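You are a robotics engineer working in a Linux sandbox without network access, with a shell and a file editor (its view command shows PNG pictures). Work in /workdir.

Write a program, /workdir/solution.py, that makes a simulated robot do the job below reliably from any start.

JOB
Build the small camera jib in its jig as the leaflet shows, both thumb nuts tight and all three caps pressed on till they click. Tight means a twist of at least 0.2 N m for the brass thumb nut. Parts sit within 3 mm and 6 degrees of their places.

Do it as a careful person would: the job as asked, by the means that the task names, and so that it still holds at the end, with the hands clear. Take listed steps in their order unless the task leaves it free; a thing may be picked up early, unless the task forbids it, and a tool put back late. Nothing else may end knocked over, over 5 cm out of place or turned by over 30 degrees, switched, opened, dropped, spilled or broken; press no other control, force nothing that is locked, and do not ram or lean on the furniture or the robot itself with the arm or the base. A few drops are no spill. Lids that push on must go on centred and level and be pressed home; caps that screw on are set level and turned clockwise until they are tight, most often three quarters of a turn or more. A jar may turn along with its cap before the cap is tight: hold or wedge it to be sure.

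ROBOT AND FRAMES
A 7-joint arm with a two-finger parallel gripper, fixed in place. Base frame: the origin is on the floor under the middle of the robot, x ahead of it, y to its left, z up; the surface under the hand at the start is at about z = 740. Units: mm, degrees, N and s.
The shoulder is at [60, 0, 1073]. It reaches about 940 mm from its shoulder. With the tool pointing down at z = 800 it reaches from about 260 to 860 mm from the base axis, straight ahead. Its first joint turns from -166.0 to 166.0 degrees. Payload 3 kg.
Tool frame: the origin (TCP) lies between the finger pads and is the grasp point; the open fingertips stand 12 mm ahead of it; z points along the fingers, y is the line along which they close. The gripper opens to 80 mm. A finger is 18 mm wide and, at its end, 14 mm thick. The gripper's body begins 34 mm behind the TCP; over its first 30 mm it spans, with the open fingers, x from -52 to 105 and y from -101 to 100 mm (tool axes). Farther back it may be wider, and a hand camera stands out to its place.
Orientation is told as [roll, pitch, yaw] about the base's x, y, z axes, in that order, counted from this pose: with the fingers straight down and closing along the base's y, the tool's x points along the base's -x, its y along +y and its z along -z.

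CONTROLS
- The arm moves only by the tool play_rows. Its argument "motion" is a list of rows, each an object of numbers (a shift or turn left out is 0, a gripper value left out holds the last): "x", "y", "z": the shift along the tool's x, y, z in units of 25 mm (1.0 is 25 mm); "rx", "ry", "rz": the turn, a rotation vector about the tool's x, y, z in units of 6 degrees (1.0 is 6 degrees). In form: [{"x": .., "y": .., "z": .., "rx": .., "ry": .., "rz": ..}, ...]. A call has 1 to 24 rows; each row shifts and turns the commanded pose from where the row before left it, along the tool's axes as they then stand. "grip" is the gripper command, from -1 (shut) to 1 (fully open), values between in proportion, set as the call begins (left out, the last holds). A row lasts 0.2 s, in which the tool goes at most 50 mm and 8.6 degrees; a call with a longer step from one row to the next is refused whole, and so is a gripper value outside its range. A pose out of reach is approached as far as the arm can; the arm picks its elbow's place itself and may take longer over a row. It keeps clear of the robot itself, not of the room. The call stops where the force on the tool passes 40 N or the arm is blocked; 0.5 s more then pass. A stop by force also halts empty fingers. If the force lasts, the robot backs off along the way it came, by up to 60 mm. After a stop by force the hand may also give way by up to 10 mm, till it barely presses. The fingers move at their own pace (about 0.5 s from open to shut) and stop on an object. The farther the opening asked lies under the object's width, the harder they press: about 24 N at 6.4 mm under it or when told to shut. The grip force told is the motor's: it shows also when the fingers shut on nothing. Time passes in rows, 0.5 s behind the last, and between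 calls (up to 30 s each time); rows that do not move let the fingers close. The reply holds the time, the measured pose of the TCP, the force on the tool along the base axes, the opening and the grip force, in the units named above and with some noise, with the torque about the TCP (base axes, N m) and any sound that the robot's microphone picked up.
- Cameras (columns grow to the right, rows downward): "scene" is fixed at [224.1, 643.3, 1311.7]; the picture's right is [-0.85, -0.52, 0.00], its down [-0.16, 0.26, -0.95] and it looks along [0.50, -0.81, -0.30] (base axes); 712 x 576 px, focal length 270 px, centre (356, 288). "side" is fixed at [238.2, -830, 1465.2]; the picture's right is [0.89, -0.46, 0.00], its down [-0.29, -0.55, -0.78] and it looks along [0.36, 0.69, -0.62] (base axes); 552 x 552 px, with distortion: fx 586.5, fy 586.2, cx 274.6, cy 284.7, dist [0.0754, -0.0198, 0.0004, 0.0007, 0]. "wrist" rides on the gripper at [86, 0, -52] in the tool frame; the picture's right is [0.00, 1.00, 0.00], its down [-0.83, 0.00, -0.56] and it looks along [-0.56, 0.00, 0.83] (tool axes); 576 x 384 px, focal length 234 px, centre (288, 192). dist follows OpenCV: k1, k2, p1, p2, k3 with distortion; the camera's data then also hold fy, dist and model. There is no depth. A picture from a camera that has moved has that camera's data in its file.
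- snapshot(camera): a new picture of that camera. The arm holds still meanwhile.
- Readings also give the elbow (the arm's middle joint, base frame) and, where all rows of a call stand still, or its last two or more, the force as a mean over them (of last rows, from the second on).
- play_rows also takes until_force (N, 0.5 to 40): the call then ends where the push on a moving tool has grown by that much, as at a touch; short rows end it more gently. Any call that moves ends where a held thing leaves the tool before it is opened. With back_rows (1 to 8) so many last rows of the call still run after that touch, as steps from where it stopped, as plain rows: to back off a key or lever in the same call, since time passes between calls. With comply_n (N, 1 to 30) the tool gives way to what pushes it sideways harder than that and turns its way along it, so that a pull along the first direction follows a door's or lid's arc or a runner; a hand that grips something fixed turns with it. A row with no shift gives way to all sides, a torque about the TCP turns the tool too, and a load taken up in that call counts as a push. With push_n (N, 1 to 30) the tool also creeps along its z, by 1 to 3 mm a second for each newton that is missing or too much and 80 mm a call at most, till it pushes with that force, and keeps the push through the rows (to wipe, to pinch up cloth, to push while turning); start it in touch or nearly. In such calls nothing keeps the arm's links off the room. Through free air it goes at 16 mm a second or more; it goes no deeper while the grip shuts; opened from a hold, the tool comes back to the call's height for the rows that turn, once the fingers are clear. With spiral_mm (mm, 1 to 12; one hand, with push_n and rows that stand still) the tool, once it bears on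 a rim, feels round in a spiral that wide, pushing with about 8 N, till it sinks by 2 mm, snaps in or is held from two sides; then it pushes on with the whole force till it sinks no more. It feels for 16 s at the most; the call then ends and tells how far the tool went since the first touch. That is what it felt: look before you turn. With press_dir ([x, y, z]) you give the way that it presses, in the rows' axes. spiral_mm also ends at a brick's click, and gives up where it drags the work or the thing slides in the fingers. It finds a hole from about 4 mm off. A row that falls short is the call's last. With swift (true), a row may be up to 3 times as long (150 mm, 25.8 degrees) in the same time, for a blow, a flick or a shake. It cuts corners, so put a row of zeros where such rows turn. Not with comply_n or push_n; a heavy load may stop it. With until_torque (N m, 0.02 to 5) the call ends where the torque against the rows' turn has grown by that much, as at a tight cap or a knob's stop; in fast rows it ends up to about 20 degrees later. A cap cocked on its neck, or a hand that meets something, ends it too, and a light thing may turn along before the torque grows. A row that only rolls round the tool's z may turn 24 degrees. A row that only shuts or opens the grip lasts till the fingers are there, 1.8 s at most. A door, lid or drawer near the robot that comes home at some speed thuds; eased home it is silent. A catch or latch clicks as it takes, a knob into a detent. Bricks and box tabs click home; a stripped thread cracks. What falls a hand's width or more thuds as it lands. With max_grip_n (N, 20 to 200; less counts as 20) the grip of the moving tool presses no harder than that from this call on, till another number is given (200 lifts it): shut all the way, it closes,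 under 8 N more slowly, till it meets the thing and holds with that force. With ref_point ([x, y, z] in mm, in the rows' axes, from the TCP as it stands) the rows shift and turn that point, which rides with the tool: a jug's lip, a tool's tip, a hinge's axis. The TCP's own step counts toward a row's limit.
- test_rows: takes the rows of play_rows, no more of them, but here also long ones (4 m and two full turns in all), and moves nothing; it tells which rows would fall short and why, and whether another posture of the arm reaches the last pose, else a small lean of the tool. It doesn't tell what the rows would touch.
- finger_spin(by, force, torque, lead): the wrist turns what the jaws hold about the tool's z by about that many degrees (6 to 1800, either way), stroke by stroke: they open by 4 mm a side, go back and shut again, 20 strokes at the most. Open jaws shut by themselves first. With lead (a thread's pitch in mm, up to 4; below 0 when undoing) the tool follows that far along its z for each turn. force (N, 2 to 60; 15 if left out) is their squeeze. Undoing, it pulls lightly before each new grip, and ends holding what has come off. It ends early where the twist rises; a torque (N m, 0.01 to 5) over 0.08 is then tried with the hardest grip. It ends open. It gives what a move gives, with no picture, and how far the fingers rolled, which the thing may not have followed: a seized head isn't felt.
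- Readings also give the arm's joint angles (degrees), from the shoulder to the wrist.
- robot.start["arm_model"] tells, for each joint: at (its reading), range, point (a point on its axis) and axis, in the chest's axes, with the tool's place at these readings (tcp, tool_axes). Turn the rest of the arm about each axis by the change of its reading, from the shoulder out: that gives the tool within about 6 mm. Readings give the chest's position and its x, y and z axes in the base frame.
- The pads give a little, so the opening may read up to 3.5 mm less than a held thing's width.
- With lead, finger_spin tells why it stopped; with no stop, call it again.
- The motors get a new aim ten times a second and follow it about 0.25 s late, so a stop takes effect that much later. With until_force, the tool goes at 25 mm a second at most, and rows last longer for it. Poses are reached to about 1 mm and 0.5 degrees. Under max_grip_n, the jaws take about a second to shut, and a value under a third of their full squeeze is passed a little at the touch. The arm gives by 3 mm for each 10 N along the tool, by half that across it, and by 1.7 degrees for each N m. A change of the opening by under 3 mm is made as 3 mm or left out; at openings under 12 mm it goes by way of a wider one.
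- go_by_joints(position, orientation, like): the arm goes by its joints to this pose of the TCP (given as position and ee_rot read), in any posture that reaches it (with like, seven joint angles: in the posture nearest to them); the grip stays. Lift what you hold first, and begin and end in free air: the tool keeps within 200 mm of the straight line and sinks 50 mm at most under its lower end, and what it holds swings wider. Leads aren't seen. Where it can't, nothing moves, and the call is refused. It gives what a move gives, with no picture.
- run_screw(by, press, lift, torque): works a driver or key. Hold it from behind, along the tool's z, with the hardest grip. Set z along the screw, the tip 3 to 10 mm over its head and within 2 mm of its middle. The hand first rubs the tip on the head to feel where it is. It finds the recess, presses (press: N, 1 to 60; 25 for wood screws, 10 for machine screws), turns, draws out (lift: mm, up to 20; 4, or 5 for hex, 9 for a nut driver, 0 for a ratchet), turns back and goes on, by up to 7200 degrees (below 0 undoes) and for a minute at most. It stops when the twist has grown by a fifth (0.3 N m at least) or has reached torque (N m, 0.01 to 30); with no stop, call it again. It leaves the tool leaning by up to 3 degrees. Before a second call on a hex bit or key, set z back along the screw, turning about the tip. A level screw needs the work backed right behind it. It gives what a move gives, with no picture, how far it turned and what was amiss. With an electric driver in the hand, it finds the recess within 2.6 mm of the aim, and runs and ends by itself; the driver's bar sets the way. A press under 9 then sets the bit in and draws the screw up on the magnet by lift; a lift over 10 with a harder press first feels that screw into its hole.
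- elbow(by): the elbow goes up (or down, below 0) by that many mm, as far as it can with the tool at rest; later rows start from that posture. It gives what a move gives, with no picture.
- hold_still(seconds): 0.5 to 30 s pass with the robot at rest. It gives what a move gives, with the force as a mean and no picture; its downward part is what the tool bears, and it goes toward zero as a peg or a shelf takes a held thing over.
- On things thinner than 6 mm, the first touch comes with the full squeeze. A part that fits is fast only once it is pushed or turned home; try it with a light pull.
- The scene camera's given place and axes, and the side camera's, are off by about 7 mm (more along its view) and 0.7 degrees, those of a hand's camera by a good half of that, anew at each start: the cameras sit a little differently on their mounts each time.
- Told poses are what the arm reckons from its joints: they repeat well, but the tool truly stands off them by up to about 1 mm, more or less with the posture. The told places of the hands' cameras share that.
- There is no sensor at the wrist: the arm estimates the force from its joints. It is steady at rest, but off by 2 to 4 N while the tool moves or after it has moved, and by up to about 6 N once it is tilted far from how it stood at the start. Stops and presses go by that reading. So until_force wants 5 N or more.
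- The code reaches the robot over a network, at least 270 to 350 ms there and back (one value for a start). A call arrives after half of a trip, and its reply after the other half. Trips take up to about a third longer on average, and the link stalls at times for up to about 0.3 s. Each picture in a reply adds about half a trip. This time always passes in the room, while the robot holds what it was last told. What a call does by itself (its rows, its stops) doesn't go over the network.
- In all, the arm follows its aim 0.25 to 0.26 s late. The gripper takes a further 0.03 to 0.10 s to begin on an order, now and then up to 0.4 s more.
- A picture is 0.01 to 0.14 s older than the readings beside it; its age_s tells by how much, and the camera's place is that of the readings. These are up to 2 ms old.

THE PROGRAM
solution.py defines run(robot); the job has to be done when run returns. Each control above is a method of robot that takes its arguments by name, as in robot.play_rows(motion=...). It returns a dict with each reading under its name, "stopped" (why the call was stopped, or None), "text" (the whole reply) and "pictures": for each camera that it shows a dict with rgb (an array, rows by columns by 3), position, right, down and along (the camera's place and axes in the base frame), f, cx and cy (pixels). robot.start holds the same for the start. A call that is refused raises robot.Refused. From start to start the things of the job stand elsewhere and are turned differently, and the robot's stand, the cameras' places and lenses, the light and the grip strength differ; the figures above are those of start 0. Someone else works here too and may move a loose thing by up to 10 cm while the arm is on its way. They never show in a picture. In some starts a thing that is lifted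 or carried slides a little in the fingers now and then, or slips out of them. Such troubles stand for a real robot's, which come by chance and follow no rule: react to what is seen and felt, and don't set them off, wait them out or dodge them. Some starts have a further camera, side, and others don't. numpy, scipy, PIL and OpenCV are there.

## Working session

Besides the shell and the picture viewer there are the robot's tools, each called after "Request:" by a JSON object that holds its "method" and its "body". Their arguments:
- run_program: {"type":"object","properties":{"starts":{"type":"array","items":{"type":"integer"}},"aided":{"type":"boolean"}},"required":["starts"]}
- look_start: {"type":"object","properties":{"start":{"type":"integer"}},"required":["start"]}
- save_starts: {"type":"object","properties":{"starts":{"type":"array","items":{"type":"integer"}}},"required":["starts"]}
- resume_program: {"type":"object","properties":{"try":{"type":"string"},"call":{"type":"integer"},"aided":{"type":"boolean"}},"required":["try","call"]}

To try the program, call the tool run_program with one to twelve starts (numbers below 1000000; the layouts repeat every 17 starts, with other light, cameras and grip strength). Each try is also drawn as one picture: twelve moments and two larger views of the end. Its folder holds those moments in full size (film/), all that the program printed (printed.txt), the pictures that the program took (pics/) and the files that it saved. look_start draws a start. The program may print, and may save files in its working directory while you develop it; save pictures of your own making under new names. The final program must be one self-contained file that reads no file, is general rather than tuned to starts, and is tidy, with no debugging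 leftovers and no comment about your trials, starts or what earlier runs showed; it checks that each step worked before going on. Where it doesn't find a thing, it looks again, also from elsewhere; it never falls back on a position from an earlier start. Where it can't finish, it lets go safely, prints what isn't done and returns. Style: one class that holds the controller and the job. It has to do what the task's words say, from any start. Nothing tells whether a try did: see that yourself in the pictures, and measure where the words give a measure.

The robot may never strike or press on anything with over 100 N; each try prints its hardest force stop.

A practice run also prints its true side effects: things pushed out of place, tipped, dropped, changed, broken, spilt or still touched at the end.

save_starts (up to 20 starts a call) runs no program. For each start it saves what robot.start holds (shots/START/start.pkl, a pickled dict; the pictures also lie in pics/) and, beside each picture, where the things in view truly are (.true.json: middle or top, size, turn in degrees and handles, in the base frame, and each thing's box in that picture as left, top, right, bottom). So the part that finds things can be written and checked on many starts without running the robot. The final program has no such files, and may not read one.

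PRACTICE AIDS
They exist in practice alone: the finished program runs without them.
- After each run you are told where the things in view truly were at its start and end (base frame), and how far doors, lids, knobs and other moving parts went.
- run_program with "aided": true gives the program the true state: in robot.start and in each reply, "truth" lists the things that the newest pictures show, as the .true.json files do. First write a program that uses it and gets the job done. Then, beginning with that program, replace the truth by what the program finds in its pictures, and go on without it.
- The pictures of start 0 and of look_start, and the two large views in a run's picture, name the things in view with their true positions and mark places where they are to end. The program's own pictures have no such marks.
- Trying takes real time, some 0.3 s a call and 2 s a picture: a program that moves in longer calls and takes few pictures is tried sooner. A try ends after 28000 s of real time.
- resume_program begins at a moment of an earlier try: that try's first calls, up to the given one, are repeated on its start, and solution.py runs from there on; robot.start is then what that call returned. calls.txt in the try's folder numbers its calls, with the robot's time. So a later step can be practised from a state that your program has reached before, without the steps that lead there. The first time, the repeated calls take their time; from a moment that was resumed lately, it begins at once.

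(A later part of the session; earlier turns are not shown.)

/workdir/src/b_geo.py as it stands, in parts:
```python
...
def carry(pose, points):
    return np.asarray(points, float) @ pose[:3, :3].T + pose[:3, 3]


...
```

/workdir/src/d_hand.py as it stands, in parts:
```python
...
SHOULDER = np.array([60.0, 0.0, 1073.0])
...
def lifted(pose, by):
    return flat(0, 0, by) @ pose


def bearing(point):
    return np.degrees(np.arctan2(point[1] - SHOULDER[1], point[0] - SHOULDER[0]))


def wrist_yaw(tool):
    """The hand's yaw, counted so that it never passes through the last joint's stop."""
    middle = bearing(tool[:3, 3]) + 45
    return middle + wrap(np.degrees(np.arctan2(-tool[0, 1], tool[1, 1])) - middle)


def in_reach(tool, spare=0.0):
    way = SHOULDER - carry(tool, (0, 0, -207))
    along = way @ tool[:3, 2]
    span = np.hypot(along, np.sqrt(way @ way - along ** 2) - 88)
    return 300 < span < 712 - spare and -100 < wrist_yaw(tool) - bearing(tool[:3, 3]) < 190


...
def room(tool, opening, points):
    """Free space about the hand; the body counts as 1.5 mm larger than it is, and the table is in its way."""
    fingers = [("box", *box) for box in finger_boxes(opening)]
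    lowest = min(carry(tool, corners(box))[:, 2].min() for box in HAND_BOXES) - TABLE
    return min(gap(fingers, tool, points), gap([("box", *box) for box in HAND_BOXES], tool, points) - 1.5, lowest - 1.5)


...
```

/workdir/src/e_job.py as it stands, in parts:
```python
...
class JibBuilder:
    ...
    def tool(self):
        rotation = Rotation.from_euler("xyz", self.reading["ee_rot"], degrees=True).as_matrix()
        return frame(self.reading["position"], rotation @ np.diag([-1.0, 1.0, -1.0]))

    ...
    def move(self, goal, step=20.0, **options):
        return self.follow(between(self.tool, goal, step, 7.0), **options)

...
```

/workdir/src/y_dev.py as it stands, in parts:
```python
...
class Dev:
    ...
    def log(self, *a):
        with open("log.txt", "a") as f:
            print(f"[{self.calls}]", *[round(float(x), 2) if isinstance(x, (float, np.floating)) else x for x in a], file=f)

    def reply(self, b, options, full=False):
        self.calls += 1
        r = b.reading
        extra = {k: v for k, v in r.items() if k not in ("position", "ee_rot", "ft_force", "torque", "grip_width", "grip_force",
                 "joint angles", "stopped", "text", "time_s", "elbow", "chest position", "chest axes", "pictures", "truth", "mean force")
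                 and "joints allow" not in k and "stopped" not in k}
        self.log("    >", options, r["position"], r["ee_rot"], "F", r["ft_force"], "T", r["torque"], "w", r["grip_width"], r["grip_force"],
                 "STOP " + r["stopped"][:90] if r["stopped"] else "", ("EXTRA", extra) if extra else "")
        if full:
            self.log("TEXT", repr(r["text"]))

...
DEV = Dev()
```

```bash
cd /workdir && cat src/e_job.py
```

```text
# ---------------------------------------------------------------- the job

class Trouble(Exception):
    """A step did not go as planned."""


class JibBuilder:
    """Moves the arm, keeps a map of the bench and works through the leaflet's steps."""

    def __init__(self, robot):
        self.robot = robot
        self.reading = robot.start
        self.mount = np.eye(4)
        self.table = None
        self.jig = None
        self.fixed = []
        self.loose = []
        self.held = None
        self.in_hand = None

    # ------------------------------------------------------------ moving

    @property
    def tool(self):
        rotation = Rotation.from_euler("xyz", self.reading["ee_rot"], degrees=True).as_matrix()
        return frame(self.reading["position"], rotation @ np.diag([-1.0, 1.0, -1.0]))

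    @property
    def opening(self):
        return self.reading["grip_width"]

    def play(self, rows, **options):
        self.reading = self.robot.play_rows(motion=rows, **options)
        DEV.reply(self, options)  #dev
        return self.reading["stopped"]

    def follow(self, poses, **options):
        """Goes through the poses, one a row; tells why it was stopped, if it was."""
        for first in range(0, len(poses), 24):
            part = poses[first:first + 24]
            if self.play([row(a, b) for a, b in zip([self.tool] + part, part)], **options):
                break
        return self.reading["stopped"]

    def move(self, goal, step=20.0, **options):
        return self.follow(between(self.tool, goal, step, 7.0), **options)

    def settle(self, goal):
        """Takes out what is left of the error after a move."""
        for _ in range(2):
            miss = inverse(self.tool) @ goal
            DEV.log("   miss", miss[:3, 3], Rotation.from_matrix(miss[:3, :3]).as_rotvec(degrees=True))  #dev
            if np.linalg.norm(miss[:3, 3]) < 0.8 and Rotation.from_matrix(miss[:3, :3]).magnitude() < np.radians(0.3):
                return
            self.move(goal)

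    def set_jaws(self, opening):
        self.play([{"x": 0.0}], grip=float(np.clip(opening / 40 - 1, -1, 1)))

    def obstacles(self, but=None):
        return cloud([thing for thing in self.fixed + self.loose if thing is not but and thing is not self.held])

    def is_clear(self, tool, points):
        if self.held and gap(KIT[self.held.name].solids, tool @ self.in_hand, points) < 7:
            return False
        return in_reach(tool, -4) and room(tool, self.opening, points) > 7

    def route(self, goal):
        """The lowest clear way to the goal: up, across and down."""
        start, points = self.tool, self.obstacles()
        under = start[2, 3] - (start @ self.in_hand)[2, 3] if self.held else 15
        level = max(start[2, 3], goal[2, 3], TABLE + 58 + under)
        for rise, pull in sorted(itertools.product((0, 15, 30, 50, 80, 120), (0, 50, 100, 170)), key=sum):
            ends = [lifted(pose, level + rise - pose[2, 3]) for pose in (start, goal)]
            inward = [frame(-pull * turn("z", bearing(pose[:3, 3]))[:, 0]) @ pose for pose in ends]
            way = [ends[0], *(inward if pull else []), ends[1]]
            if all(self.is_clear(pose, points) for a, b in zip(way, way[1:]) for pose in between(a, b, 20, 8)):
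                return way + [goal]
        raise Trouble("there is no clear way")

    def travel(self, goal, **options):
        poses, last = [], self.tool
        for corner in self.route(goal):
            if not np.allclose(corner, last, atol=0.01):
                poses += between(last, corner, 40.0 if apart(last, corner) > 1 else 25.0, 7.5) + [corner]
            last = corner
        if poses and self.follow(poses[:-1], **options):
            raise Trouble(f"the arm was stopped on its way ({self.reading['stopped']})")
        if np.linalg.norm(self.tool[:3, 3] - goal[:3, 3]) > 6:
            raise Trouble("the arm fell short")

    # ------------------------------------------------------------ looking

    def look(self):
        reply = self.robot.snapshot(camera="wrist")
        picture = reply["pictures"]["wrist"]
        DEV.snap(self, reply)  #dev
        return make_view(picture, self.tool, self.opening, self.mount)

    def look_from(self, pose):
        self.travel(pose)
        return self.look()

    def look_at(self, point, distance, yaw):
        """A view of the point from the pose, as near to yaw and upright as may be, that is free and in reach."""
        points = self.obstacles()
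        choices = itertools.product(range(-180, 180, 15), (0, -12, 12, -24, 24), (1.0, 1.25, 1.6))
        for off, lean, scale in sorted(choices, key=lambda c: abs(c[0]) + 2 * abs(c[1]) + 150 * c[2]):
            pose = hand((0, 0, 0), yaw + off, lean)
            pose[:3, 3] = point - carry(pose, CAMERA + scale * distance * SIGHT)
            if pose[2, 3] > TABLE + 75 and in_reach(pose, 5) and room(pose, 80, points) > 15:
                return self.look_from(pose)
        raise Trouble("there is no place to look from")

    def survey(self, shift=0.0):
        """Pictures of the whole bench."""
        fan = [(25, 480, 950, -20), (-8, 480, 950, -20), (-42, 480, 950, -20),
               (-36, 690, 930, -5), (-10, 640, 930, -12), (16, 690, 930, -5)]
        self.set_jaws(80)
        return [self.look_from(hand((*(SHOULDER + turn("z", angle + shift) @ (out, 0, 0))[:2], height), angle + shift, lean))
                for angle, out, height, lean in fan]

    def find_jig(self):
        """Finds the jig and the leaflet, and learns from the jig how the camera sits. Gives the views."""
        for shift in (0, 15, -15):
            views = self.survey(shift)
            self.table = table_hue(views)
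            for rough in search("jig", views, self.table, (650, -100, TABLE), 400, []):
                sides = [(-50, 160, 90, 0), (-50, 160, 0, 0), (-50, 160, -90, 0), (-70, 150, 0, -22), (-30, 180, 0, 22)]
                about = [self.look_from(hand(carry(rough.pose, (x, 0, z)), heading(rough.pose) + yaw, lean))
                         for x, z, yaw, lean in sides]
                result = calibrate(about + [views[4]], rough)
                if result.used >= 4:
                    self.mount, self.jig = result.mount, Record(name="jig", pose=result.pose)
                    for view in views + about:
                        view.pose = view.told @ self.mount
                    behind = carry(self.jig.pose, (150, 30, 0))
                    yaws = heading(self.jig.pose) + np.array([-45, 45])
                    self.fixed = [self.jig] + search("leaflet", views + about, self.table, behind, 250, [self.jig], tuple(yaws))
                    DEV.log("jig", [(t.name, t.pose[:3, 3], heading(t.pose)) for t in self.fixed])  #dev
                    return views + about
        raise Trouble("the jig was not found")

    def map_parts(self, views):
        """Finds all parts that are not mounted yet."""
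        self.loose = []
        for name in list(KIT)[1:]:
            count = KIT[name].count - sum(thing.name == name for thing in self.fixed)
            if count:
                self.loose += find(name, views, self.table, (660, -130, TABLE), 520, self.fixed + self.loose, count)
        DEV.things(self.loose)  #dev

    def others(self, thing):
        return [other for other in self.fixed + self.loose if other is not thing]

    def inspect(self, thing):
        """Measures a loose part from close by, and follows it if it has been moved."""
        shape = KIT[thing.name]
        place = thing.pose[:3, 3].copy()
        yaw = bearing(place)
        if shape.half[0] > 100:
            yaw += wrap(2 * (heading(thing.pose) + 90 - yaw)) / 2
        distance = 150 + 0.45 * shape.half[0]
        self.set_jaws(80)
        for far, radius in ((distance, 12), (distance + 130, 125)):
            view = self.look_at(place + (0, 0, shape.height / 2), far, yaw)
            for found in find(thing.name, [view], self.table, place, radius, self.others(thing)):
                DEV.log("  seen", thing.name, found.pose[:3, 3], heading(found.pose), found.score, "was", place)  #dev
                thing.pose = found.pose
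                return self.inspect(thing) if far > distance else None
        raise Trouble(f"the {thing.name} is not where it was")

    # ------------------------------------------------------------ gripping

    def best_hold(self, thing, target, leans, worst=12):
        """The best way to take the part and to let go of it at target, or None."""
        shape, points, plans = KIT[thing.name], self.obstacles(but=thing), []

        def best(pose, hold, offs, lean, spares):
            own, options = cloud([Record(name=thing.name, pose=pose)]), []
            for off in offs:
                tool = holding(pose, hold, heading(pose) + off, lean)
                for spare in spares if in_reach(tool) and in_reach(lifted(tool, 60), -3) else ():
                    free = min(room(tool, hold.width + spare, points), room(tool, hold.width + spare, own) + (spare > 5) * 4)
                    if free > 1.5:
                        cost = abs(wrist_yaw(tool) - bearing(tool[:3, 3])) / 15 + 1.5 * max(0, 7 - free) + (16 - spare) / 3
                        options.append(Record(cost=cost, tool=tool, opening=hold.width + spare))
                    if free > 7:
                        break
            return min(options, key=lambda option: option.cost, default=None)

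        for hold, lean in itertools.product(GRIPS[thing.name], leans):
            cost = hold.cost + abs(lean) / 2
            if hold.cost > worst or any(plan.cost < cost + 6 for plan in plans):
                continue
            offs = range(0, 360, 15) if hold.any_yaw else (0, 180)
            for some in [offs] if shape.round else [[off] for off in offs]:
                take = best(thing.pose, hold, some, lean, (16, 10, 6))
                for early in (0, 4, 8, 12) if thing.name == "levelling bar" else (0,):
                    put = take and best(lifted(target, early), hold, some, lean, (8,))
                    if put:
                        plans.append(Record(cost=cost + take.cost + put.cost + early / 2, hold=hold, lean=lean,
                                            take=take, put=put, early=early))
        return min(plans, key=lambda plan: plan.cost, default=None)

    def pick(self, thing, plan):
        DEV.log("  pick", thing.name, plan.hold.x, plan.hold.tips, "lean", plan.lean, "yaw", wrist_yaw(plan.take.tool), wrist_yaw(plan.put.tool), "open", plan.take.opening, "early", plan.early, "cost", plan.cost)  #dev
        goal = plan.take.tool
        above = lifted(goal, np.clip(max(solid[-1] for solid in KIT[thing.name].solids) - plan.hold.tips + 5, 25, 40))
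        self.travel(above)
        self.set_jaws(plan.take.opening)
        self.settle(above)
        if self.move(goal, 5, until_force=10):
            self.move(above)
            raise Trouble(f"the fingers met something on the way to the {thing.name}")
        self.set_jaws(0)
        if not -4 < self.opening - plan.hold.width < 2:
            self.set_jaws(plan.take.opening)
            self.move(above)
            raise Trouble(f"the {thing.name} did not get between the fingers")
        pose = flat(*thing.pose[:3, 3], wrist_yaw(goal)) if KIT[thing.name].round else thing.pose
        # The pads centre the part and turn it square to themselves.
        self.held, self.in_hand = thing, inverse(goal) @ pose
        self.in_hand[[0, 2], 3] = (inverse(self.tool) @ pose)[[0, 2], 3]

    def measure_hold(self, view):
        """Updates how the part sits in the fingers."""
        thing = Record(name=self.held.name, pose=self.tool @ self.in_hand)
        result = fit(view, [thing], self.tool, (2, 0.3, 0.3, 0.3, 0.5, 0.3), (2, 0, 0, 0, 0, 0), focus=60)
        wide = fit(view, [thing], self.tool, (4, 0.3, 4, 0.3, 10, 0.3), (6, 0, 6, 0, 20, 0), focus=60)
        DEV.log("  hold", result.change, result.share, "wide", wide.change, wide.share)  #dev

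    def release(self, opening):
        pose = self.tool @ self.in_hand
        self.held.pose, self.held = flat(*pose[:2, 3], TABLE, heading(pose)), None
        self.set_jaws(opening)
        self.move(lifted(self.tool, 40), 20)

    def free_spot(self, thing, yaw):
        """A place on the table, between the robot and the jig, with room about it."""
        points = self.obstacles(but=thing)
        spots = [flat(*carry(self.jig.pose, (x, y, 0)), yaw) for x in range(-310, -140, 20) for y in range(-260, 261, 20)]
        return max(spots, key=lambda spot: min(gap(KIT[thing.name].solids, spot, points), 60) - apart(spot, thing.pose) / 25)

    def set_down(self, spot):
        """Puts the held part on the table."""
        if KIT[self.held.name].round:
            spot = flat(*spot[:3, 3], heading(self.tool @ self.in_hand) + bearing(spot[:3, 3]) - bearing(self.tool[:3, 3]))
        self.travel(lifted(spot, 20) @ inverse(self.in_hand))
        self.move(lifted(spot, -2) @ inverse(self.in_hand), 4, until_force=7)
        self.release(self.opening + 14)

    def fingertips_on(self, point, but):
        """The best pose for pressing on the point with the shut fingers."""
        points, options = self.obstacles(but), []
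        for lean, off in itertools.product((0, 4, 8, 14), range(-90, 91, 15)):
            tool = holding(frame(point), grip(0, 0, 0), bearing(point) + off, lean)
            if in_reach(tool):
                options.append((min(room(tool, 0, points), 6) - abs(off) / 100 - lean / 4, tool))
        if not options:
            raise Trouble("the place is out of reach")
        return max(options, key=lambda option: option[0])[1]

    def drag_free(self, thing):
        """Draws a part that lies too close to something else away from it, with the fingertips on its top."""
        shape, points = KIT[thing.name], self.obstacles(but=thing)
        ways = [turn("z", angle)[:, 0] for angle in range(0, 360, 15)]
        way = max(ways, key=lambda way: sum(gap(shape.solids, frame(far * way) @ thing.pose, points) for far in (10, 20, 30)))
        tool = self.fingertips_on(carry(thing.pose, (0, 0, shape.height)) + 2 * way, thing)
        DEV.log("  drag", thing.name, way, wrist_yaw(tool))  #dev
        self.travel(lifted(tool, 30))
        self.set_jaws(0)
        self.move(lifted(tool, -4), 5, until_force=6)
        slide = frame(30 * way) @ self.tool
        self.move(slide, 3, push_n=12)
        self.move(lifted(self.tool, 40))
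        thing.pose = frame(25 * way) @ thing.pose

    def take(self, thing, target, leans):
        """Picks the part up so that it can be set on target, first shifting it if it lies badly. Gives the plan."""
        for _ in range(4):
            self.inspect(thing)
            plan = self.best_hold(thing, target, leans)
            if plan:
                self.pick(thing, plan)
                return plan
            spot = self.free_spot(thing, heading(target))
            plan = self.best_hold(thing, spot, (0, 6, 12, 18, 24, -18, -24, -30, -36, -42, -48), worst=99)
            if plan:
                self.pick(thing, plan)
                self.set_down(spot)
            else:
                self.drag_free(thing)
        raise Trouble(f"the {thing.name} cannot be gripped")

    # ------------------------------------------------------------ mounting

    def put_on(self, thing, target, anchors, top):
        """Sets the part on target, which lies below the height top of the pins or the rim that guide it."""
        plan = self.take(thing, target, (0,) if thing.name == "thumb nut" else (0, 3, 6, 12))
        if KIT[thing.name].round:
            target = flat(*target[:3, 3], wrist_yaw(plan.put.tool))
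        clear = top - target[2, 3] + 9
        self.travel(lifted(target, clear) @ inverse(self.in_hand))
        view = self.look()
        self.measure_hold(view)
        held = Record(name=thing.name, pose=self.tool @ self.in_hand)
        local = fit(view, anchors, target, (1, 1, 0.1, 0, 0, 0.1), (2, 2, 0, 0, 0, 0), self.others(thing) + [held], 60)
        DEV.log("  local", local.change, local.share)  #dev
        goal = target @ inverse(self.in_hand)
        self.settle(lifted(goal, clear))
        self.move(lifted(goal, plan.early or -2), 4, until_force=10)
        DEV.log("  down", (self.tool @ self.in_hand)[:3, 3] - target[:3, 3])  #dev
        return plan

    def check(self, thing, target):
        view = self.look_at(target[:3, 3] + (0, 0, 8), 150 + 0.45 * KIT[thing.name].half[0], bearing(target[:3, 3]))
        model = Record(name=thing.name, pose=target)
        result = fit(view, [model], target, (2, 2, 0.1, 0.1, 0.1, 1), (3, 3, 0, 0, 0, 0), self.others(thing))
        rise = fit(view, [model], target, (0.3, 0.3, 4, 1, 1, 0.3), (0, 0, 10, 0, 0, 0), self.others(thing))
        DEV.log("  check", thing.name, result.change, result.share, "rise", rise.change, rise.share)  #dev
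        return result

    def nearest(self, name):
        things = [thing for thing in self.loose if thing.name == name]
        if not things:
            raise Trouble(f"no {name} was found")
        return min(things, key=lambda thing: apart(thing.pose, self.tool))

    def mounted(self, name):
        return next(thing for thing in self.fixed if thing.name == name)

    def mount_part(self, name, target, anchors, top):
        thing = self.nearest(name)
        plan = self.put_on(thing, target, anchors, top)
        if name == "thumb nut":
            for _ in range(2):
                self.reading = self.robot.finger_spin(by=1800, force=15, torque=0.3, lead=1.25)
                DEV.reply(self, {}, True)  #dev
        elif "cap" in name:
            self.move(lifted(self.tool, -14), 2, until_force=32)
            DEV.log("  pressed", (self.tool @ self.in_hand)[:3, 3] - target[:3, 3], self.reading["text"])  #dev
        self.release(plan.put.opening)
        self.set_jaws(80)
        thing.pose = target
        result = self.check(thing, target)
        thing.pose = flat(*(result.motion @ target)[:2, 3], target[2, 3], heading(result.motion @ target))
        self.loose.remove(thing)
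        self.fixed.append(thing)

    def steps(self):
        jig = self.jig.pose
        yield "mast bracket", jig @ flat(-1.5, 55, 12), [self.jig], TABLE + 18
        yield "camera bracket", jig @ flat(6.5, -185, 12), [self.jig], TABLE + 18
        mast, cam = self.mounted("mast bracket"), self.mounted("camera bracket")
        pins = [[carry(bracket.pose, (solid[1], 0, solid[4])) for solid in KIT[bracket.name].solids[2:]] for bracket in (mast, cam)]
        for bracket, pair in zip((mast, cam), pins):
            for pin in pair[::-1]:
                yield "spacer", flat(*pin[:2], TABLE + 26), [bracket], pin[2]
        for name, a, b in zip(("boom", "levelling bar"), *pins):
            holes = [mark[1] for mark in KIT[name].marks]
            pose = flat(*(a + b)[:2] / 2, TABLE + 34, np.degrees(np.arctan2(*(b - a)[1::-1]))) @ flat(-np.mean(holes), 0, 0)
            yield name, pose, [mast, cam], b[2]
        for name, bracket, pair in zip(("thumb nut", "pin cap"), (mast, cam), pins):
            for pin in pair[::-1]:
                yield name, flat(*pin[:2], TABLE + 46), [bracket], pin[2]
        boom = self.mounted("boom")
        post = carry(boom.pose, (-185, 0, 49.5))
        for name, height in (("large counterweight", 46), ("small counterweight", 60), ("post cap", 72)):
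            yield name, flat(*post[:2], TABLE + height), [boom], post[2]

    def build(self):
        self.map_parts(self.find_jig())
        for number, step in enumerate(self.steps()):
            DEV.log("STEP", number, step[0], "t", self.reading["time_s"])  #dev
            self.mount_part(*step)


def run(robot):
    JibBuilder(robot).build()
```

```bash
cd /workdir; cat dev/build.sh; cat dev/views.py; ls runs; ls runs/011_start0 | head -30
```

```text
#!/bin/sh
cd /workdir && cat src/[a-y]_*.py > solution.py && python3 -c "import solution"
import sys,glob,time,pickle; sys.path[:0]=['/workdir/dev','/workdir']
from solution import *
def loadview(f):
    d=pickle.load(open(f,'rb')); p=dict(d['picture']); p['rgb']=cv2.imdecode(p['rgb'],1)
    v=make_view(p,d['tool'],d['opening'],d['mount'])
    r=Record(**d); r.view=v
    r.fixed=[Record(name=n,pose=p) for n,p in d['fixed']]; r.loose=[Record(name=n,pose=p) for n,p in d['loose']]
    return r
def draw(view,things=(),others=(),S=2,crop=None,text=''):
    a=cv2.resize((255*(view.rgb/255.)**.7).astype('u1'),None,fx=S,fy=S,interpolation=cv2.INTER_CUBIC)[:,:,::-1].copy()
    if things:
        for p in edge_points(view,things,others)[1]: cv2.circle(a,tuple(np.round((p+.5)*S-.5).astype(int)),1 if S>=2 else 0,(255,0,255),-1)
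    a=a[::-1,::-1]
    if crop: a=a[int(crop[1]*S):int(crop[3]*S),int(crop[0]*S):int(crop[2]*S)]
    a=a.copy(); cv2.putText(a,text,(3,14),0,0.5,(0,0,255),1)
    return a
def sheet(ims,cols,out='/tmp/m1.png'):
    h=max(a.shape[0] for a in ims); w=max(a.shape[1] for a in ims)
    ims=[cv2.copyMakeBorder(a,0,h-a.shape[0],0,w-a.shape[1],0) for a in ims]
    while len(ims)%cols: ims.append(ims[0]*0)
    cv2.imwrite(out,np.vstack([np.hstack(ims[i:i+cols]) for i in range(0,len(ims),cols)]))
002_start1
003_start0
004_start0
005_start0
006_start1
006_start2
006_start3
006_start4
006_start5
006_start6
006_start7
006_start8
006_start9
007_start0
008_start0
009_start0
010_start0
011_start0
011_start3
011_start7
calls.txt
film
film.png
log.txt
pics
printed.txt
solution.py
view_003.pkl
view_005.pkl
view_007.pkl
view_009.pkl
view_011.pkl
view_013.pkl
view_015.pkl
view_017.pkl
view_019.pkl
view_021.pkl
view_023.pkl
view_026.pkl
```

```bash
cd /workdir && for k in 0 3 7; do echo == $k; grep -E "STEP|pick|hold|local|down|check|STOP|TEXT" runs/011_start$k/log.txt | cut -c1-330 | tail -45; done
```

```text
== 0
[23] STEP 0 mast bracket t 41.6
[26]   pick mast bracket -8 8.2 lean 0 yaw 2.1 0.17 open 41 early 0 cost 11.1
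[33]     > {} [786.3, 170.9, 817.9] [0.0, 0.0, 2.2] F [0.0, 0.6, -0.3] T [-0.12, 0.17, -0.04] w 0.0 14.6 STOP stopped in row 5: the held thing left the tool; the commanded pose is now the measured one 
== 3
[67]   hold [-1.62  0.2   0.08 -0.02  0.16  0.  ] 0.94 wide [-2.14  0.17  0.39 -0.02  0.58  0.  ] 0.96
[67]   local [-0.05  0.09  0.03 -0.    0.    0.04] 0.89
[70]   down [ 0.41 -0.   -0.1 ]
[75]   check spacer [ 0.78 -0.14  0.   -0.   -0.   -0.  ] 0.94 rise [ 0.04 -0.04  1.14  0.01 -0.24 -0.  ] 0.91
[75] STEP 3 spacer t 146.2
[78]   pick spacer 0 1.8 lean 0 yaw -45.0 -0.0 open 38 early 0 cost 9.43
[86]   hold [-1.67  0.2   0.09 -0.04  0.16  0.  ] 0.89 wide [-3.04  0.13  1.55 -0.02 -2.87 -0.  ] 0.96
[86]   local [ 0.24 -0.2   0.03 -0.    0.    0.05] 0.91
[89]   down [ 0.2   0.01 -0.2 ]
[94]   check spacer [ 0.76 -0.13  0.01 -0.    0.    0.  ] 0.94 rise [ 0.05 -0.02  1.1  -0.13  0.16 -0.  ] 0.88
[94] STEP 4 spacer t 177.3
[97]   pick spacer 0 1.8 lean 3 yaw -45.0 0.0 open 38 early 0 cost 11.85
[103]   hold [-2.5  -0.15 -0.1   0.04 -0.02 -0.  ] 0.91 wide [-1.77 -0.15 -0.8   0.03  0.96 -0.  ] 0.91
[103]   local [ 1.08  0.12  0.01 -0.    0.    0.06] 0.94
[106]     > {'until_force': 10} [795.5, -316.3, 809.7] [-0.2, -3.2, 0.1] F [-2.2, 0.5, 2.4] T [0.09, -0.21, 0.07] w 20.6 39.8 STOP stopped in row 6: the force on the tool changed by as much as was asked; the commanded pos 
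[106]   down [ 0.39  0.2  28.9 ]
[111]   check spacer [ 0.34  0.39 -0.01 -0.    0.   -0.  ] 0.82 rise [ 0.21  0.27  0.04 -0.46  0.18 -0.  ] 0.81
[111] STEP 5 spacer t 204.0
[114]   pick spacer 0 1.8 lean 0 yaw -45.0 0.0 open 38 early 0 cost 10.6
[122]   hold [-1.19  0.25  0.11 -0.06  0.17  0.  ] 0.65 wide [-3.61  0.27  2.32 -0.06 -2.5  -0.  ] 0.83
[122]   local [ 0.38  0.07 -0.   -0.    0.    0.02] 0.98
[124]   down [0.15 0.09 0.1 ]
[129]   check spacer [ 0.23 -0.24  0.01 -0.   -0.01 -0.  ] 0.85 rise [-0.06 -0.03  0.72 -0.2  -0.51  0.  ] 0.85
[129] STEP 6 boom t 233.0
[132]   pick boom -15 3 lean 0 yaw -90.5 -90.07 open 41 early 0 cost 13.38
[138]   hold [ 0.54  0.44  0.52 -0.08 -0.38 -0.17] 0.91 wide [ 0.1   0.39  1.11 -0.03 -0.38 -0.16] 0.9
[138]   local [-0.07  0.18  0.02 -0.    0.    0.04] 0.8
[141]     > {'until_force': 10} [739.8, -116.4, 807.7] [0.0, 0.0, -90.1] F [0.1, 0.5, 0.9] T [0.06, 0.12, 0.08] w 24.8 40.5 STOP stopped in row 5: the force on the tool changed by as much as was asked; the commanded pos 
[141]   down [-0.35 -0.29 18.83]
[146]   check boom [ 0.44 -0.06  0.01  0.03 -0.09  0.35] 0.92 rise [-0.02  0.06  0.11  0.88 -0.38  0.18] 0.91
[146] STEP 7 levelling bar t 264.8
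[149]   pick levelling bar -30 4.5 lean 12 yaw 75.0 -90.07 open 34 early 0 cost 35.84
[158]   hold [ 0.18  0.51 -0.14 -0.09  0.56 -0.15] 0.89 wide [ 0.04  0.26  0.68 -0.1   0.12 -0.3 ] 0.94
[158]   local [-0.09  0.32 -0.   -0.   -0.    0.01] 0.73
[161]     > {'until_force': 10} [794.6, -166.3, 793.5] [0.0, -12.0, -90.1] F [-0.1, -0.6, 1.4] T [-0.17, 0.11, 0.18] w 17.1 39.5 STOP stopped in row 9: the force on the tool changed by as much as was asked; the commanded pos 
[161]   down [-0.5   0.02  0.9 ]
[166]   check levelling bar [ 0.3   0.72  0.   -0.   -0.02  0.18] 0.96 rise [ 0.04  0.39  0.43 -0.25 -0.37 -0.04] 0.96
[166] STEP 8 thumb nut t 303.6
[169]   pick thumb nut 0 5.0 lean 0 yaw 15.0 0.0 open 41.4 early 0 cost 6.24
[176]   hold [-0.09 -0.03  0.03  0.06 -0.44  0.  ] 0.84 wide [-1.11 -0.19  0.81  0.04 -1.96  0.  ] 0.95
[176]   local [-0.28  0.35  0.01 -0.    0.    0.06] 0.82
[177]     > {'until_force': 10} [794.9, -75.8, 810.1] [-0.2, 0.0, 0.1] F [-0.2, 0.7, 1.0] T [-0.01, 0.13, 0.12] w 24.8 40.4 STOP stopped in row 5: the force on the tool changed by as much as was asked; the commanded pos 
[177]   down [0.03 0.32 7.4 ]
[178] TEXT 'time_s: 384.0\nposition: [793.6, -75.7, 808.5]\nee_rot: [0.3, 0.5, -121.0]\nft_force: [0.5, -0.2, 0.5]\nmean force: [0.5, -0.22, 0.44]\ntorque: [0.01, 0.04, 0.05]\ngrip_width: 38.8\ngrip_force: 0.1\njoint angles: [9.5, 55.1, -21.0, 76.9, 22.4, 51.6, 103.9]\nelbow: [363.9, 20.9, 1191.0]\nchest position: [0.1, 0.0, 107
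[179] TEXT 'time_s: 444.1\nposition: [793.5, -76.3, 807.1]\nee_rot: [0.5, 0.0, -121.6]\nft_force: [0.7, 0.5, 1.1]\nmean force: [0.88, 0.45, 1.17]\ntorque: [-0.04, 0.23, 0.05]\ngrip_width: 38.8\ngrip_force: 0.1\njoint angles: [9.8, 55.3, -21.4, 76.8, 22.3, 51.5, 104.7]\nelbow: [364.1, 22.2, 1189.9]\nchest position: [0.1, 0.0, 107
== 7
[80]   down [-0.03 -0.08 25.1 ]
[85]   check spacer [-0.13 -0.35  0.   -0.   -0.   -0.  ] 0.91 rise [-0.04 -0.28 -0.07  0.06 -0.51 -0.  ] 0.91
[85] STEP 3 spacer t 176.3
[88]   pick spacer 0 1.8 lean 0 yaw -45.0 0.0 open 38 early 0 cost 9.48
[94]   hold [-2.07  0.23 -0.08 -0.05  0.04  0.  ] 0.5 wide [ 0.93  0.2  -2.66 -0.04  3.24  0.  ] 0.64
[94]   local [ 0.47  0.11  0.01 -0.    0.   -0.01] 0.97
[97]     > {'until_force': 10} [737.7, -74.1, 806.4] [-0.3, -0.1, -0.1] F [2.7, -2.1, 1.6] T [0.07, 0.41, 0.08] w 20.7 21.1 STOP stopped in row 5: the force on the tool changed by as much as was asked; the commanded pos 
[97]   down [-0.39  0.04 26.6 ]
[102]   check spacer [-0.07  0.47  0.   -0.   -0.    0.  ] 0.93 rise [ 0.03  0.35 -0.04 -0.42 -0.45 -0.  ] 0.91
[102] STEP 4 spacer t 203.7
[105]   pick spacer 0 1.8 lean 3 yaw -30.0 0.0 open 38 early 0 cost 11.92
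[113]   hold [-1.51  0.14 -0.04 -0.03  0.04  0.  ] 0.39 wide [-0.09  0.15 -1.39 -0.03  2.17  0.  ] 0.4
[113]   local [ 0.73  0.11 -0.02 -0.    0.   -0.01] 0.9
[116]     > {'until_force': 10} [793.2, -315.0, 808.6] [0.3, -2.9, 0.4] F [2.7, -1.2, 1.7] T [0.1, 0.44, 0.14] w 20.4 21.7 STOP stopped in row 6: the force on the tool changed by as much as was asked; the commanded pos 
[116]   down [ 0.56 -0.76 28.6 ]
[121]   check spacer [-0.41 -0.22 -0.   -0.   -0.   -0.  ] 0.82 rise [-0.1  -0.27 -0.26 -0.19 -0.25 -0.  ] 0.84
[121] STEP 5 spacer t 232.6
[124]   pick spacer 0 1.8 lean 0 yaw -45.0 -0.0 open 38 early 0 cost 10.48
[130]   hold [-1.28  0.23 -0.01 -0.06  0.06 -0.  ] 0.41 wide [-0.23  0.31 -1.49 -0.06  3.66  0.  ] 0.43
[130]   local [ 0.05  0.16 -0.01 -0.   -0.    0.03] 0.74
[133]   down [-0.12 -0.62 -0.1 ]
[138]   check spacer [ 0.32  0.78 -0.   -0.   -0.   -0.  ] 0.83 rise [ 0.26  0.58  0.03 -0.77  0.06  0.  ] 0.83
[138] STEP 6 boom t 260.7
[141]   pick boom -15 3 lean 0 yaw -92.47 -89.99 open 41 early 0 cost 13.4
[149]   hold [ 0.33  0.23  0.04 -0.02  0.18 -0.2 ] 0.88 wide [-0.54  0.1   1.11  0.01 -0.06 -0.26] 0.93
[149]   local [ 0.4   0.4   0.02 -0.    0.    0.03] 0.85
[152]   down [ 0.22 -0.09 -0.28]
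[157]   check boom [ 0.18  0.02 -0.04  0.05 -0.01  0.01] 0.8 rise [ 0.    0.37 -0.37  0.94 -0.09 -0.04] 0.86
[157] STEP 7 levelling bar t 295.9
[168]     > {'until_force': 6} [651.0, -112.9, 763.9] [0.1, 0.0, -10.9] F [1.1, -3.2, 1.9] T [0.34, 0.24, 0.13] w 0.0 15.2 STOP stopped in row 7: the force on the tool changed by as much as was asked; the commanded pos 
[173]   pick levelling bar 15 4.5 lean 0 yaw -84.99 -89.99 open 34 early 0 cost 23.42
[180]   hold [-0.05 -0.04  0.26  0.02  0.08  0.32] 0.87 wide [-0.15 -0.05  1.48  0.   -0.45  0.22] 0.89
[180]   local [ 0.31  0.84 -0.    0.    0.    0.02] 0.74
[181]   down [-0.16 -0.21 -0.18]
[186]   check levelling bar [ 0.62 -0.51 -0.01  0.03  0.   -0.06] 0.79 rise [ 0.08  0.01 -0.43  1.08 -0.23 -0.18] 0.82
[186] STEP 8 thumb nut t 354.2
[189]   pick thumb nut 0 5.0 lean 12 yaw -0.0 -0.0 open 41.4 early 0 cost 10.01
[195]     > {'until_force': 7} [579.7, 49.1, 759.0] [-0.2, -12.0, -9.2] F [2.2, -2.5, 0.9] T [0.21, 0.38, 0.16] w 25.2 21.1 STOP stopped in row 6: the force on the tool changed by as much as was asked; the commanded pos 
[200]   pick thumb nut 0 5.0 lean 0 yaw -0.0 -0.0 open 41.4 early 0 cost 6.43
[207]   hold [-0.09  0.66 -0.02 -0.08 -0.15  0.  ] 0.69 wide [-0.96  0.81  0.61 -0.12 -1.1  -0.  ] 0.77
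[207]   local [-0.12  0.01 -0.01 -0.   -0.   -0.02] 0.91
[210]     > {'until_force': 10} [793.1, -75.0, 810.6] [0.0, -0.2, 0.2] F [0.9, -2.0, 0.8] T [0.2, 0.19, 0.17] w 25.2 21.7 STOP stopped in row 5: the force on the tool changed by as much as was asked; the commanded pos 
[210]   down [ 0.43 -0.68  6.9 ]
[211] TEXT 'time_s: 456.2\nposition: [792.1, -76.0, 807.0]\nee_rot: [0.2, 0.5, -120.4]\nft_force: [0.2, -2.0, 0.4]\nmean force: [0.26, -2.02, 0.43]\ntorque: [0.09, 0.1, 0.08]\ngrip_width: 39.1\ngrip_force: 0.1\njoint angles: [9.3, 55.0, -20.7, 77.2, 22.2, 51.4, 103.3]\nelbow: [363.9, 19.9, 1190.9]\nchest position: [-0.0, 0.2, 10
[212] TEXT 'time_s: 523.9\nposition: [792.2, -75.7, 804.4]\nee_rot: [0.3, 0.1, -120.7]\nft_force: [0.8, -1.4, 0.9]\nmean force: [0.93, -1.47, 1.17]\ntorque: [0.08, 0.17, 0.03]\ngrip_width: 39.1\ngrip_force: 0.0\njoint angles: [9.7, 55.4, -21.2, 77.0, 22.2, 51.4, 103.8]\nelbow: [363.8, 22.1, 1189.0]\nchest position: [-0.0, 0.2, 1
```

```bash
cd /workdir && for k in 3 7; do grep -E "TEXT" runs/011_start$k/log.txt | cut -c330-1400; done; grep -A6 "pick thumb" runs/011_start3/log.txt | cut -c1-260; tail -12 runs/011_start3/log.txt | cut -c1-900; cat runs/011_start3/printed.txt | tail -20
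```

```text
72.8]\nchest axes: [[1.0, 0.0, 0.0], [0.0, 1.0, 0.0], [0.0, 0.0, 1.0]]\nfingers rolled: 1020.0\nstrokes: 7'
72.8]\nchest axes: [[1.0, 0.0, 0.0], [0.0, 1.0, 0.0], [0.0, 0.0, 1.0]]\nfingers rolled: 900.0\nstrokes: 6'
073.0]\nchest axes: [[1.0, 0.0, 0.0], [0.0, 1.0, 0.0], [0.0, 0.0, 1.0]]\nfingers rolled: 1020.0\nstrokes: 7'
1073.0]\nchest axes: [[1.0, 0.0, 0.0], [0.0, 1.0, 0.0], [0.0, 0.0, 1.0]]\nfingers rolled: 1080.0\nstrokes: 7'
[169]   pick thumb nut 0 5.0 lean 0 yaw 15.0 0.0 open 41.4 early 0 cost 6.24
[170]     > {} [632.2, 125.0, 781.3] [-0.1, -0.2, 14.8] F [0.0, -0.1, 1.8] T [0.05, 0.11, 0.16] w 80.1 0.0  
[171]     > {'grip': 0.03499999999999992} [632.2, 124.8, 781.6] [-0.1, -0.3, 14.8] F [0.0, -0.1, 1.8] T [0.04, 0.1, 0.15] w 40.9 0.2  
[171]    miss [-0.32 -0.4  -0.4 ] [-0.1  0.3 -0.2]
[172]     > {} [633.2, 124.3, 782.5] [0.1, 0.1, 14.8] F [0.0, -0.7, 1.4] T [0.0, 0.17, 0.04] w 40.9 0.1  
[172]    miss [0.52 0.34 0.5 ] [ 0.1 -0.1 -0.2]
[173]     > {'until_force': 10} [632.3, 124.9, 756.6] [0.2, 0.2, 15.3] F [0.3, -0.1, 1.3] T [0.08, 0.02, 0.17] w 40.9 0.1  
[176]   hold [-0.09 -0.03  0.03  0.06 -0.44  0.  ] 0.84 wide [-1.11 -0.19  0.81  0.04 -1.96  0.  ] 0.95
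[176]   local [-0.28  0.35  0.01 -0.    0.    0.06] 0.82
[176]    miss [ 0.13  0.13 -0.2 ] [-0.1 -0.1  0. ]
[177]     > {'until_force': 10} [794.9, -75.8, 810.1] [-0.2, 0.0, 0.1] F [-0.2, 0.7, 1.0] T [-0.01, 0.13, 0.12] w 24.8 40.4 STOP stopped in row 5: the force on the tool changed by as much as was asked; the commanded pos 
[177]   down [0.03 0.32 7.4 ]
[178]     > {} [793.6, -75.7, 808.5] [0.3, 0.5, -121.0] F [0.5, -0.2, 0.5] T [0.01, 0.04, 0.05] w 38.8 0.1  ('EXTRA', {'fingers rolled': 1020.0, 'strokes': 7})
[178] TEXT 'time_s: 384.0\nposition: [793.6, -75.7, 808.5]\nee_rot: [0.3, 0.5, -121.0]\nft_force: [0.5, -0.2, 0.5]\nmean force: [0.5, -0.22, 0.44]\ntorque: [0.01, 0.04, 0.05]\ngrip_width: 38.8\ngrip_force: 0.1\njoint angles: [9.5, 55.1, -21.0, 76.9, 22.4, 51.6, 103.9]\nelbow: [363.9, 20.9, 1191.0]\nchest position: [0.1, 0.0, 1072.8]\nchest axes: [[1.0, 0.0, 0.0], [0.0, 1.0, 0.0], [0.0, 0.0, 1.0]]\nfingers rolled: 1020.0\nstrokes: 7'
[179]     > {} [793.5, -76.3, 807.1] [0.5, 0.0, -121.6] F [0.7, 0.5, 1.1] T [-0.04, 0.23, 0.05] w 38.8 0.1  ('EXTRA', {'fingers rolled': 900.0, 'strokes': 6})
[179] TEXT 'time_s: 444.1\nposition: [793.5, -76.3, 807.1]\nee_rot: [0.5, 0.0, -121.6]\nft_force: [0.7, 0.5, 1.1]\nmean force: [0.88, 0.45, 1.17]\ntorque: [-0.04, 0.23, 0.05]\ngrip_width: 38.8\ngrip_force: 0.1\njoint angles: [9.8, 55.3, -21.4, 76.8, 22.3, 51.5, 104.7]\nelbow: [364.1, 22.2, 1189.9]\nchest position: [0.1, 0.0, 1072.8]\nchest axes: [[1.0, 0.0, 0.0], [0.0, 1.0, 0.0], [0.0, 0.0, 1.0]]\nfingers rolled: 900.0\nstrokes: 6'
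[180]     > {'grip': -0.16500000000000004} [793.5, -76.3, 807.0] [0.5, 0.0, -121.6] F [0.9, 0.5, 1.2] T [-0.03, 0.24, 0.05] w 32.9 0.0  
[181]     > {} [793.1, -76.2, 846.7] [0.5, 0.0, -121.5] F [0.7, 1.1, 0.4] T [-0.08, 0.12, 0.0] w 32.9 0.1  
[182]     > {'grip': 1.0} [793.1, -76.2, 847.2] [0.5, 0.0, -121.6] F [0.7, 1.2, 0.6] T [-0.07, 0.13, -0.01] w 79.8 0.1  
    ~~~~~~~~~~~~~~~~~~~~~~~^^
  File "solution.py", line 1006, in build
    self.mount_part(*step)
    ~~~~~~~~~~~~~~~^^^^^^^
  File "solution.py", line 976, in mount_part
    result = self.check(thing, target)
  File "solution.py", line 947, in check
    view = self.look_at(target[:3, 3] + (0, 0, 8), 150 + 0.45 * KIT[thing.name].half[0], bearing(target[:3, 3]))
  File "solution.py", line 742, in look_at
    return self.look_from(pose)
           ~~~~~~~~~~~~~~^^^^^^
  File "solution.py", line 731, in look_from
    self.travel(pose)
    ~~~~~~~~~~~^^^^^^
  File "solution.py", line 713, in travel
    for corner in self.route(goal):
                  ~~~~~~~~~~^^^^^^
  File "solution.py", line 709, in route
    raise Trouble("there is no clear way")
<run_path>.Trouble: there is no clear way
```

View /workdir/runs/011_start7/film.png

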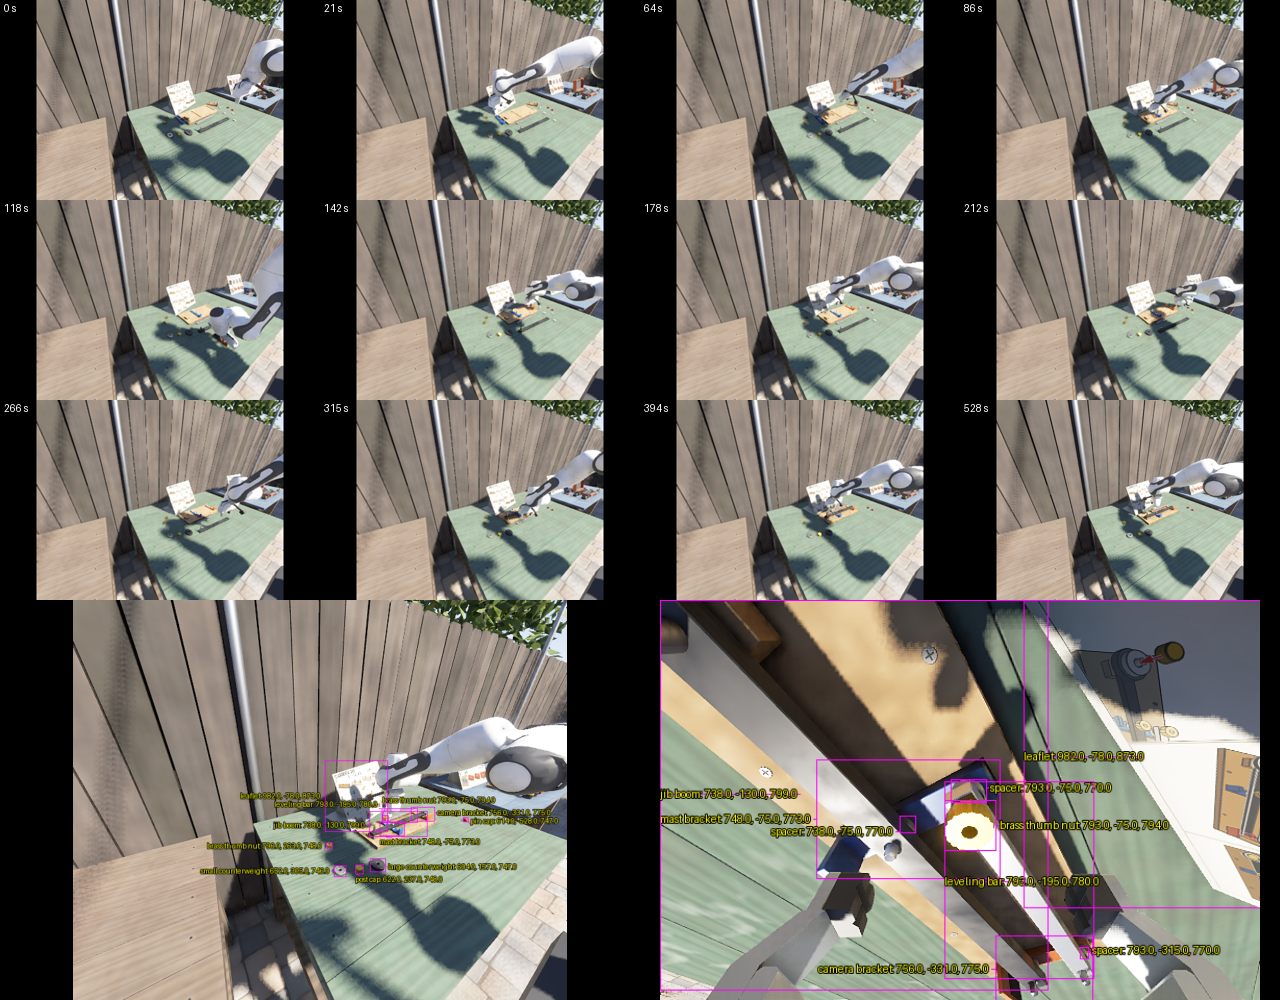

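```bash
cd /workdir && python3 - <<'EOF'
import re
p='src/d_hand.py'; s=open(p).read()
s=s.replace('''def in_reach(tool, spare=0.0):
    way = SHOULDER - carry(tool, (0, 0, -207))
    along = way @ tool[:3, 2]
    span = np.hypot(along, np.sqrt(way @ way - along ** 2) - 88)
    return 300 < span < 712 - spare and -100 < wrist_yaw(tool) - bearing(tool[:3, 3]) < 190
''','''def in_span(tool, spare=0.0):
    way = SHOULDER - carry(tool, (0, 0, -207))
    along = way @ tool[:3, 2]
    return 300 < np.hypot(along, np.sqrt(way @ way - along ** 2) - 88) < 712 - spare


def in_reach(tool, spare=0.0):
    return in_span(tool, spare) and -100 < wrist_yaw(tool) - bearing(tool[:3, 3]) < 190
''')
open(p,'w').write(s)
p='src/e_job.py'; s=open(p).read()
s=s.replace("return in_reach(tool, -4) and room(tool, self.opening, points) > 7","return in_span(tool, -4) and room(tool, self.opening, points) > 7")
s=s.replace('''        self.move(lifted(goal, plan.early or -2), 4, until_force=10)
        DEV.log("  down", (self.tool @ self.in_hand)[:3, 3] - target[:3, 3])  #dev
''','''        for _ in range(1 if thing.name == "thumb nut" or "cap" in thing.name else 4):
            self.move(lifted(self.tool, goal[2, 3] + (plan.early or -3) - self.tool[2, 3]), 4, until_force=12)
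            DEV.log("  down", (self.tool @ self.in_hand)[:3, 3] - target[:3, 3])  #dev
            if self.tool[2, 3] - goal[2, 3] < plan.early + 1.5:
                break
''')
s=s.replace('''            for _ in range(2):
                self.reading = self.robot.finger_spin(by=1800, force=15, torque=0.3, lead=1.25)
                DEV.reply(self, {}, True)  #dev
''','''            for _ in range(4):
                self.reading = self.robot.finger_spin(by=1800, force=15, torque=0.3, lead=1.25)
                DEV.reply(self, {}, False)  #dev
''')
s=s.replace('''            self.move(lifted(self.tool, -14), 2, until_force=32)
            DEV.log("  pressed", (self.tool @ self.in_hand)[:3, 3] - target[:3, 3], self.reading["text"])  #dev
''','''            for force in (15, 25, 32):
                self.move(lifted(self.tool, -14), 2, until_force=force)
                DEV.log("  pressed", force, (self.tool @ self.in_hand)[:3, 3] - target[:3, 3])  #dev
''')
open(p,'w').write(s)
p='src/y_dev.py'; s=open(p).read()
s=s.replace('''"STOP " + r["stopped"][:90]''','''"STOP " + r["stopped"][:200].replace("; the commanded pose is now the measured one", "")''')
open(p,'w').write(s)
EOF
dev/build.sh
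```

```text
(no output)
```

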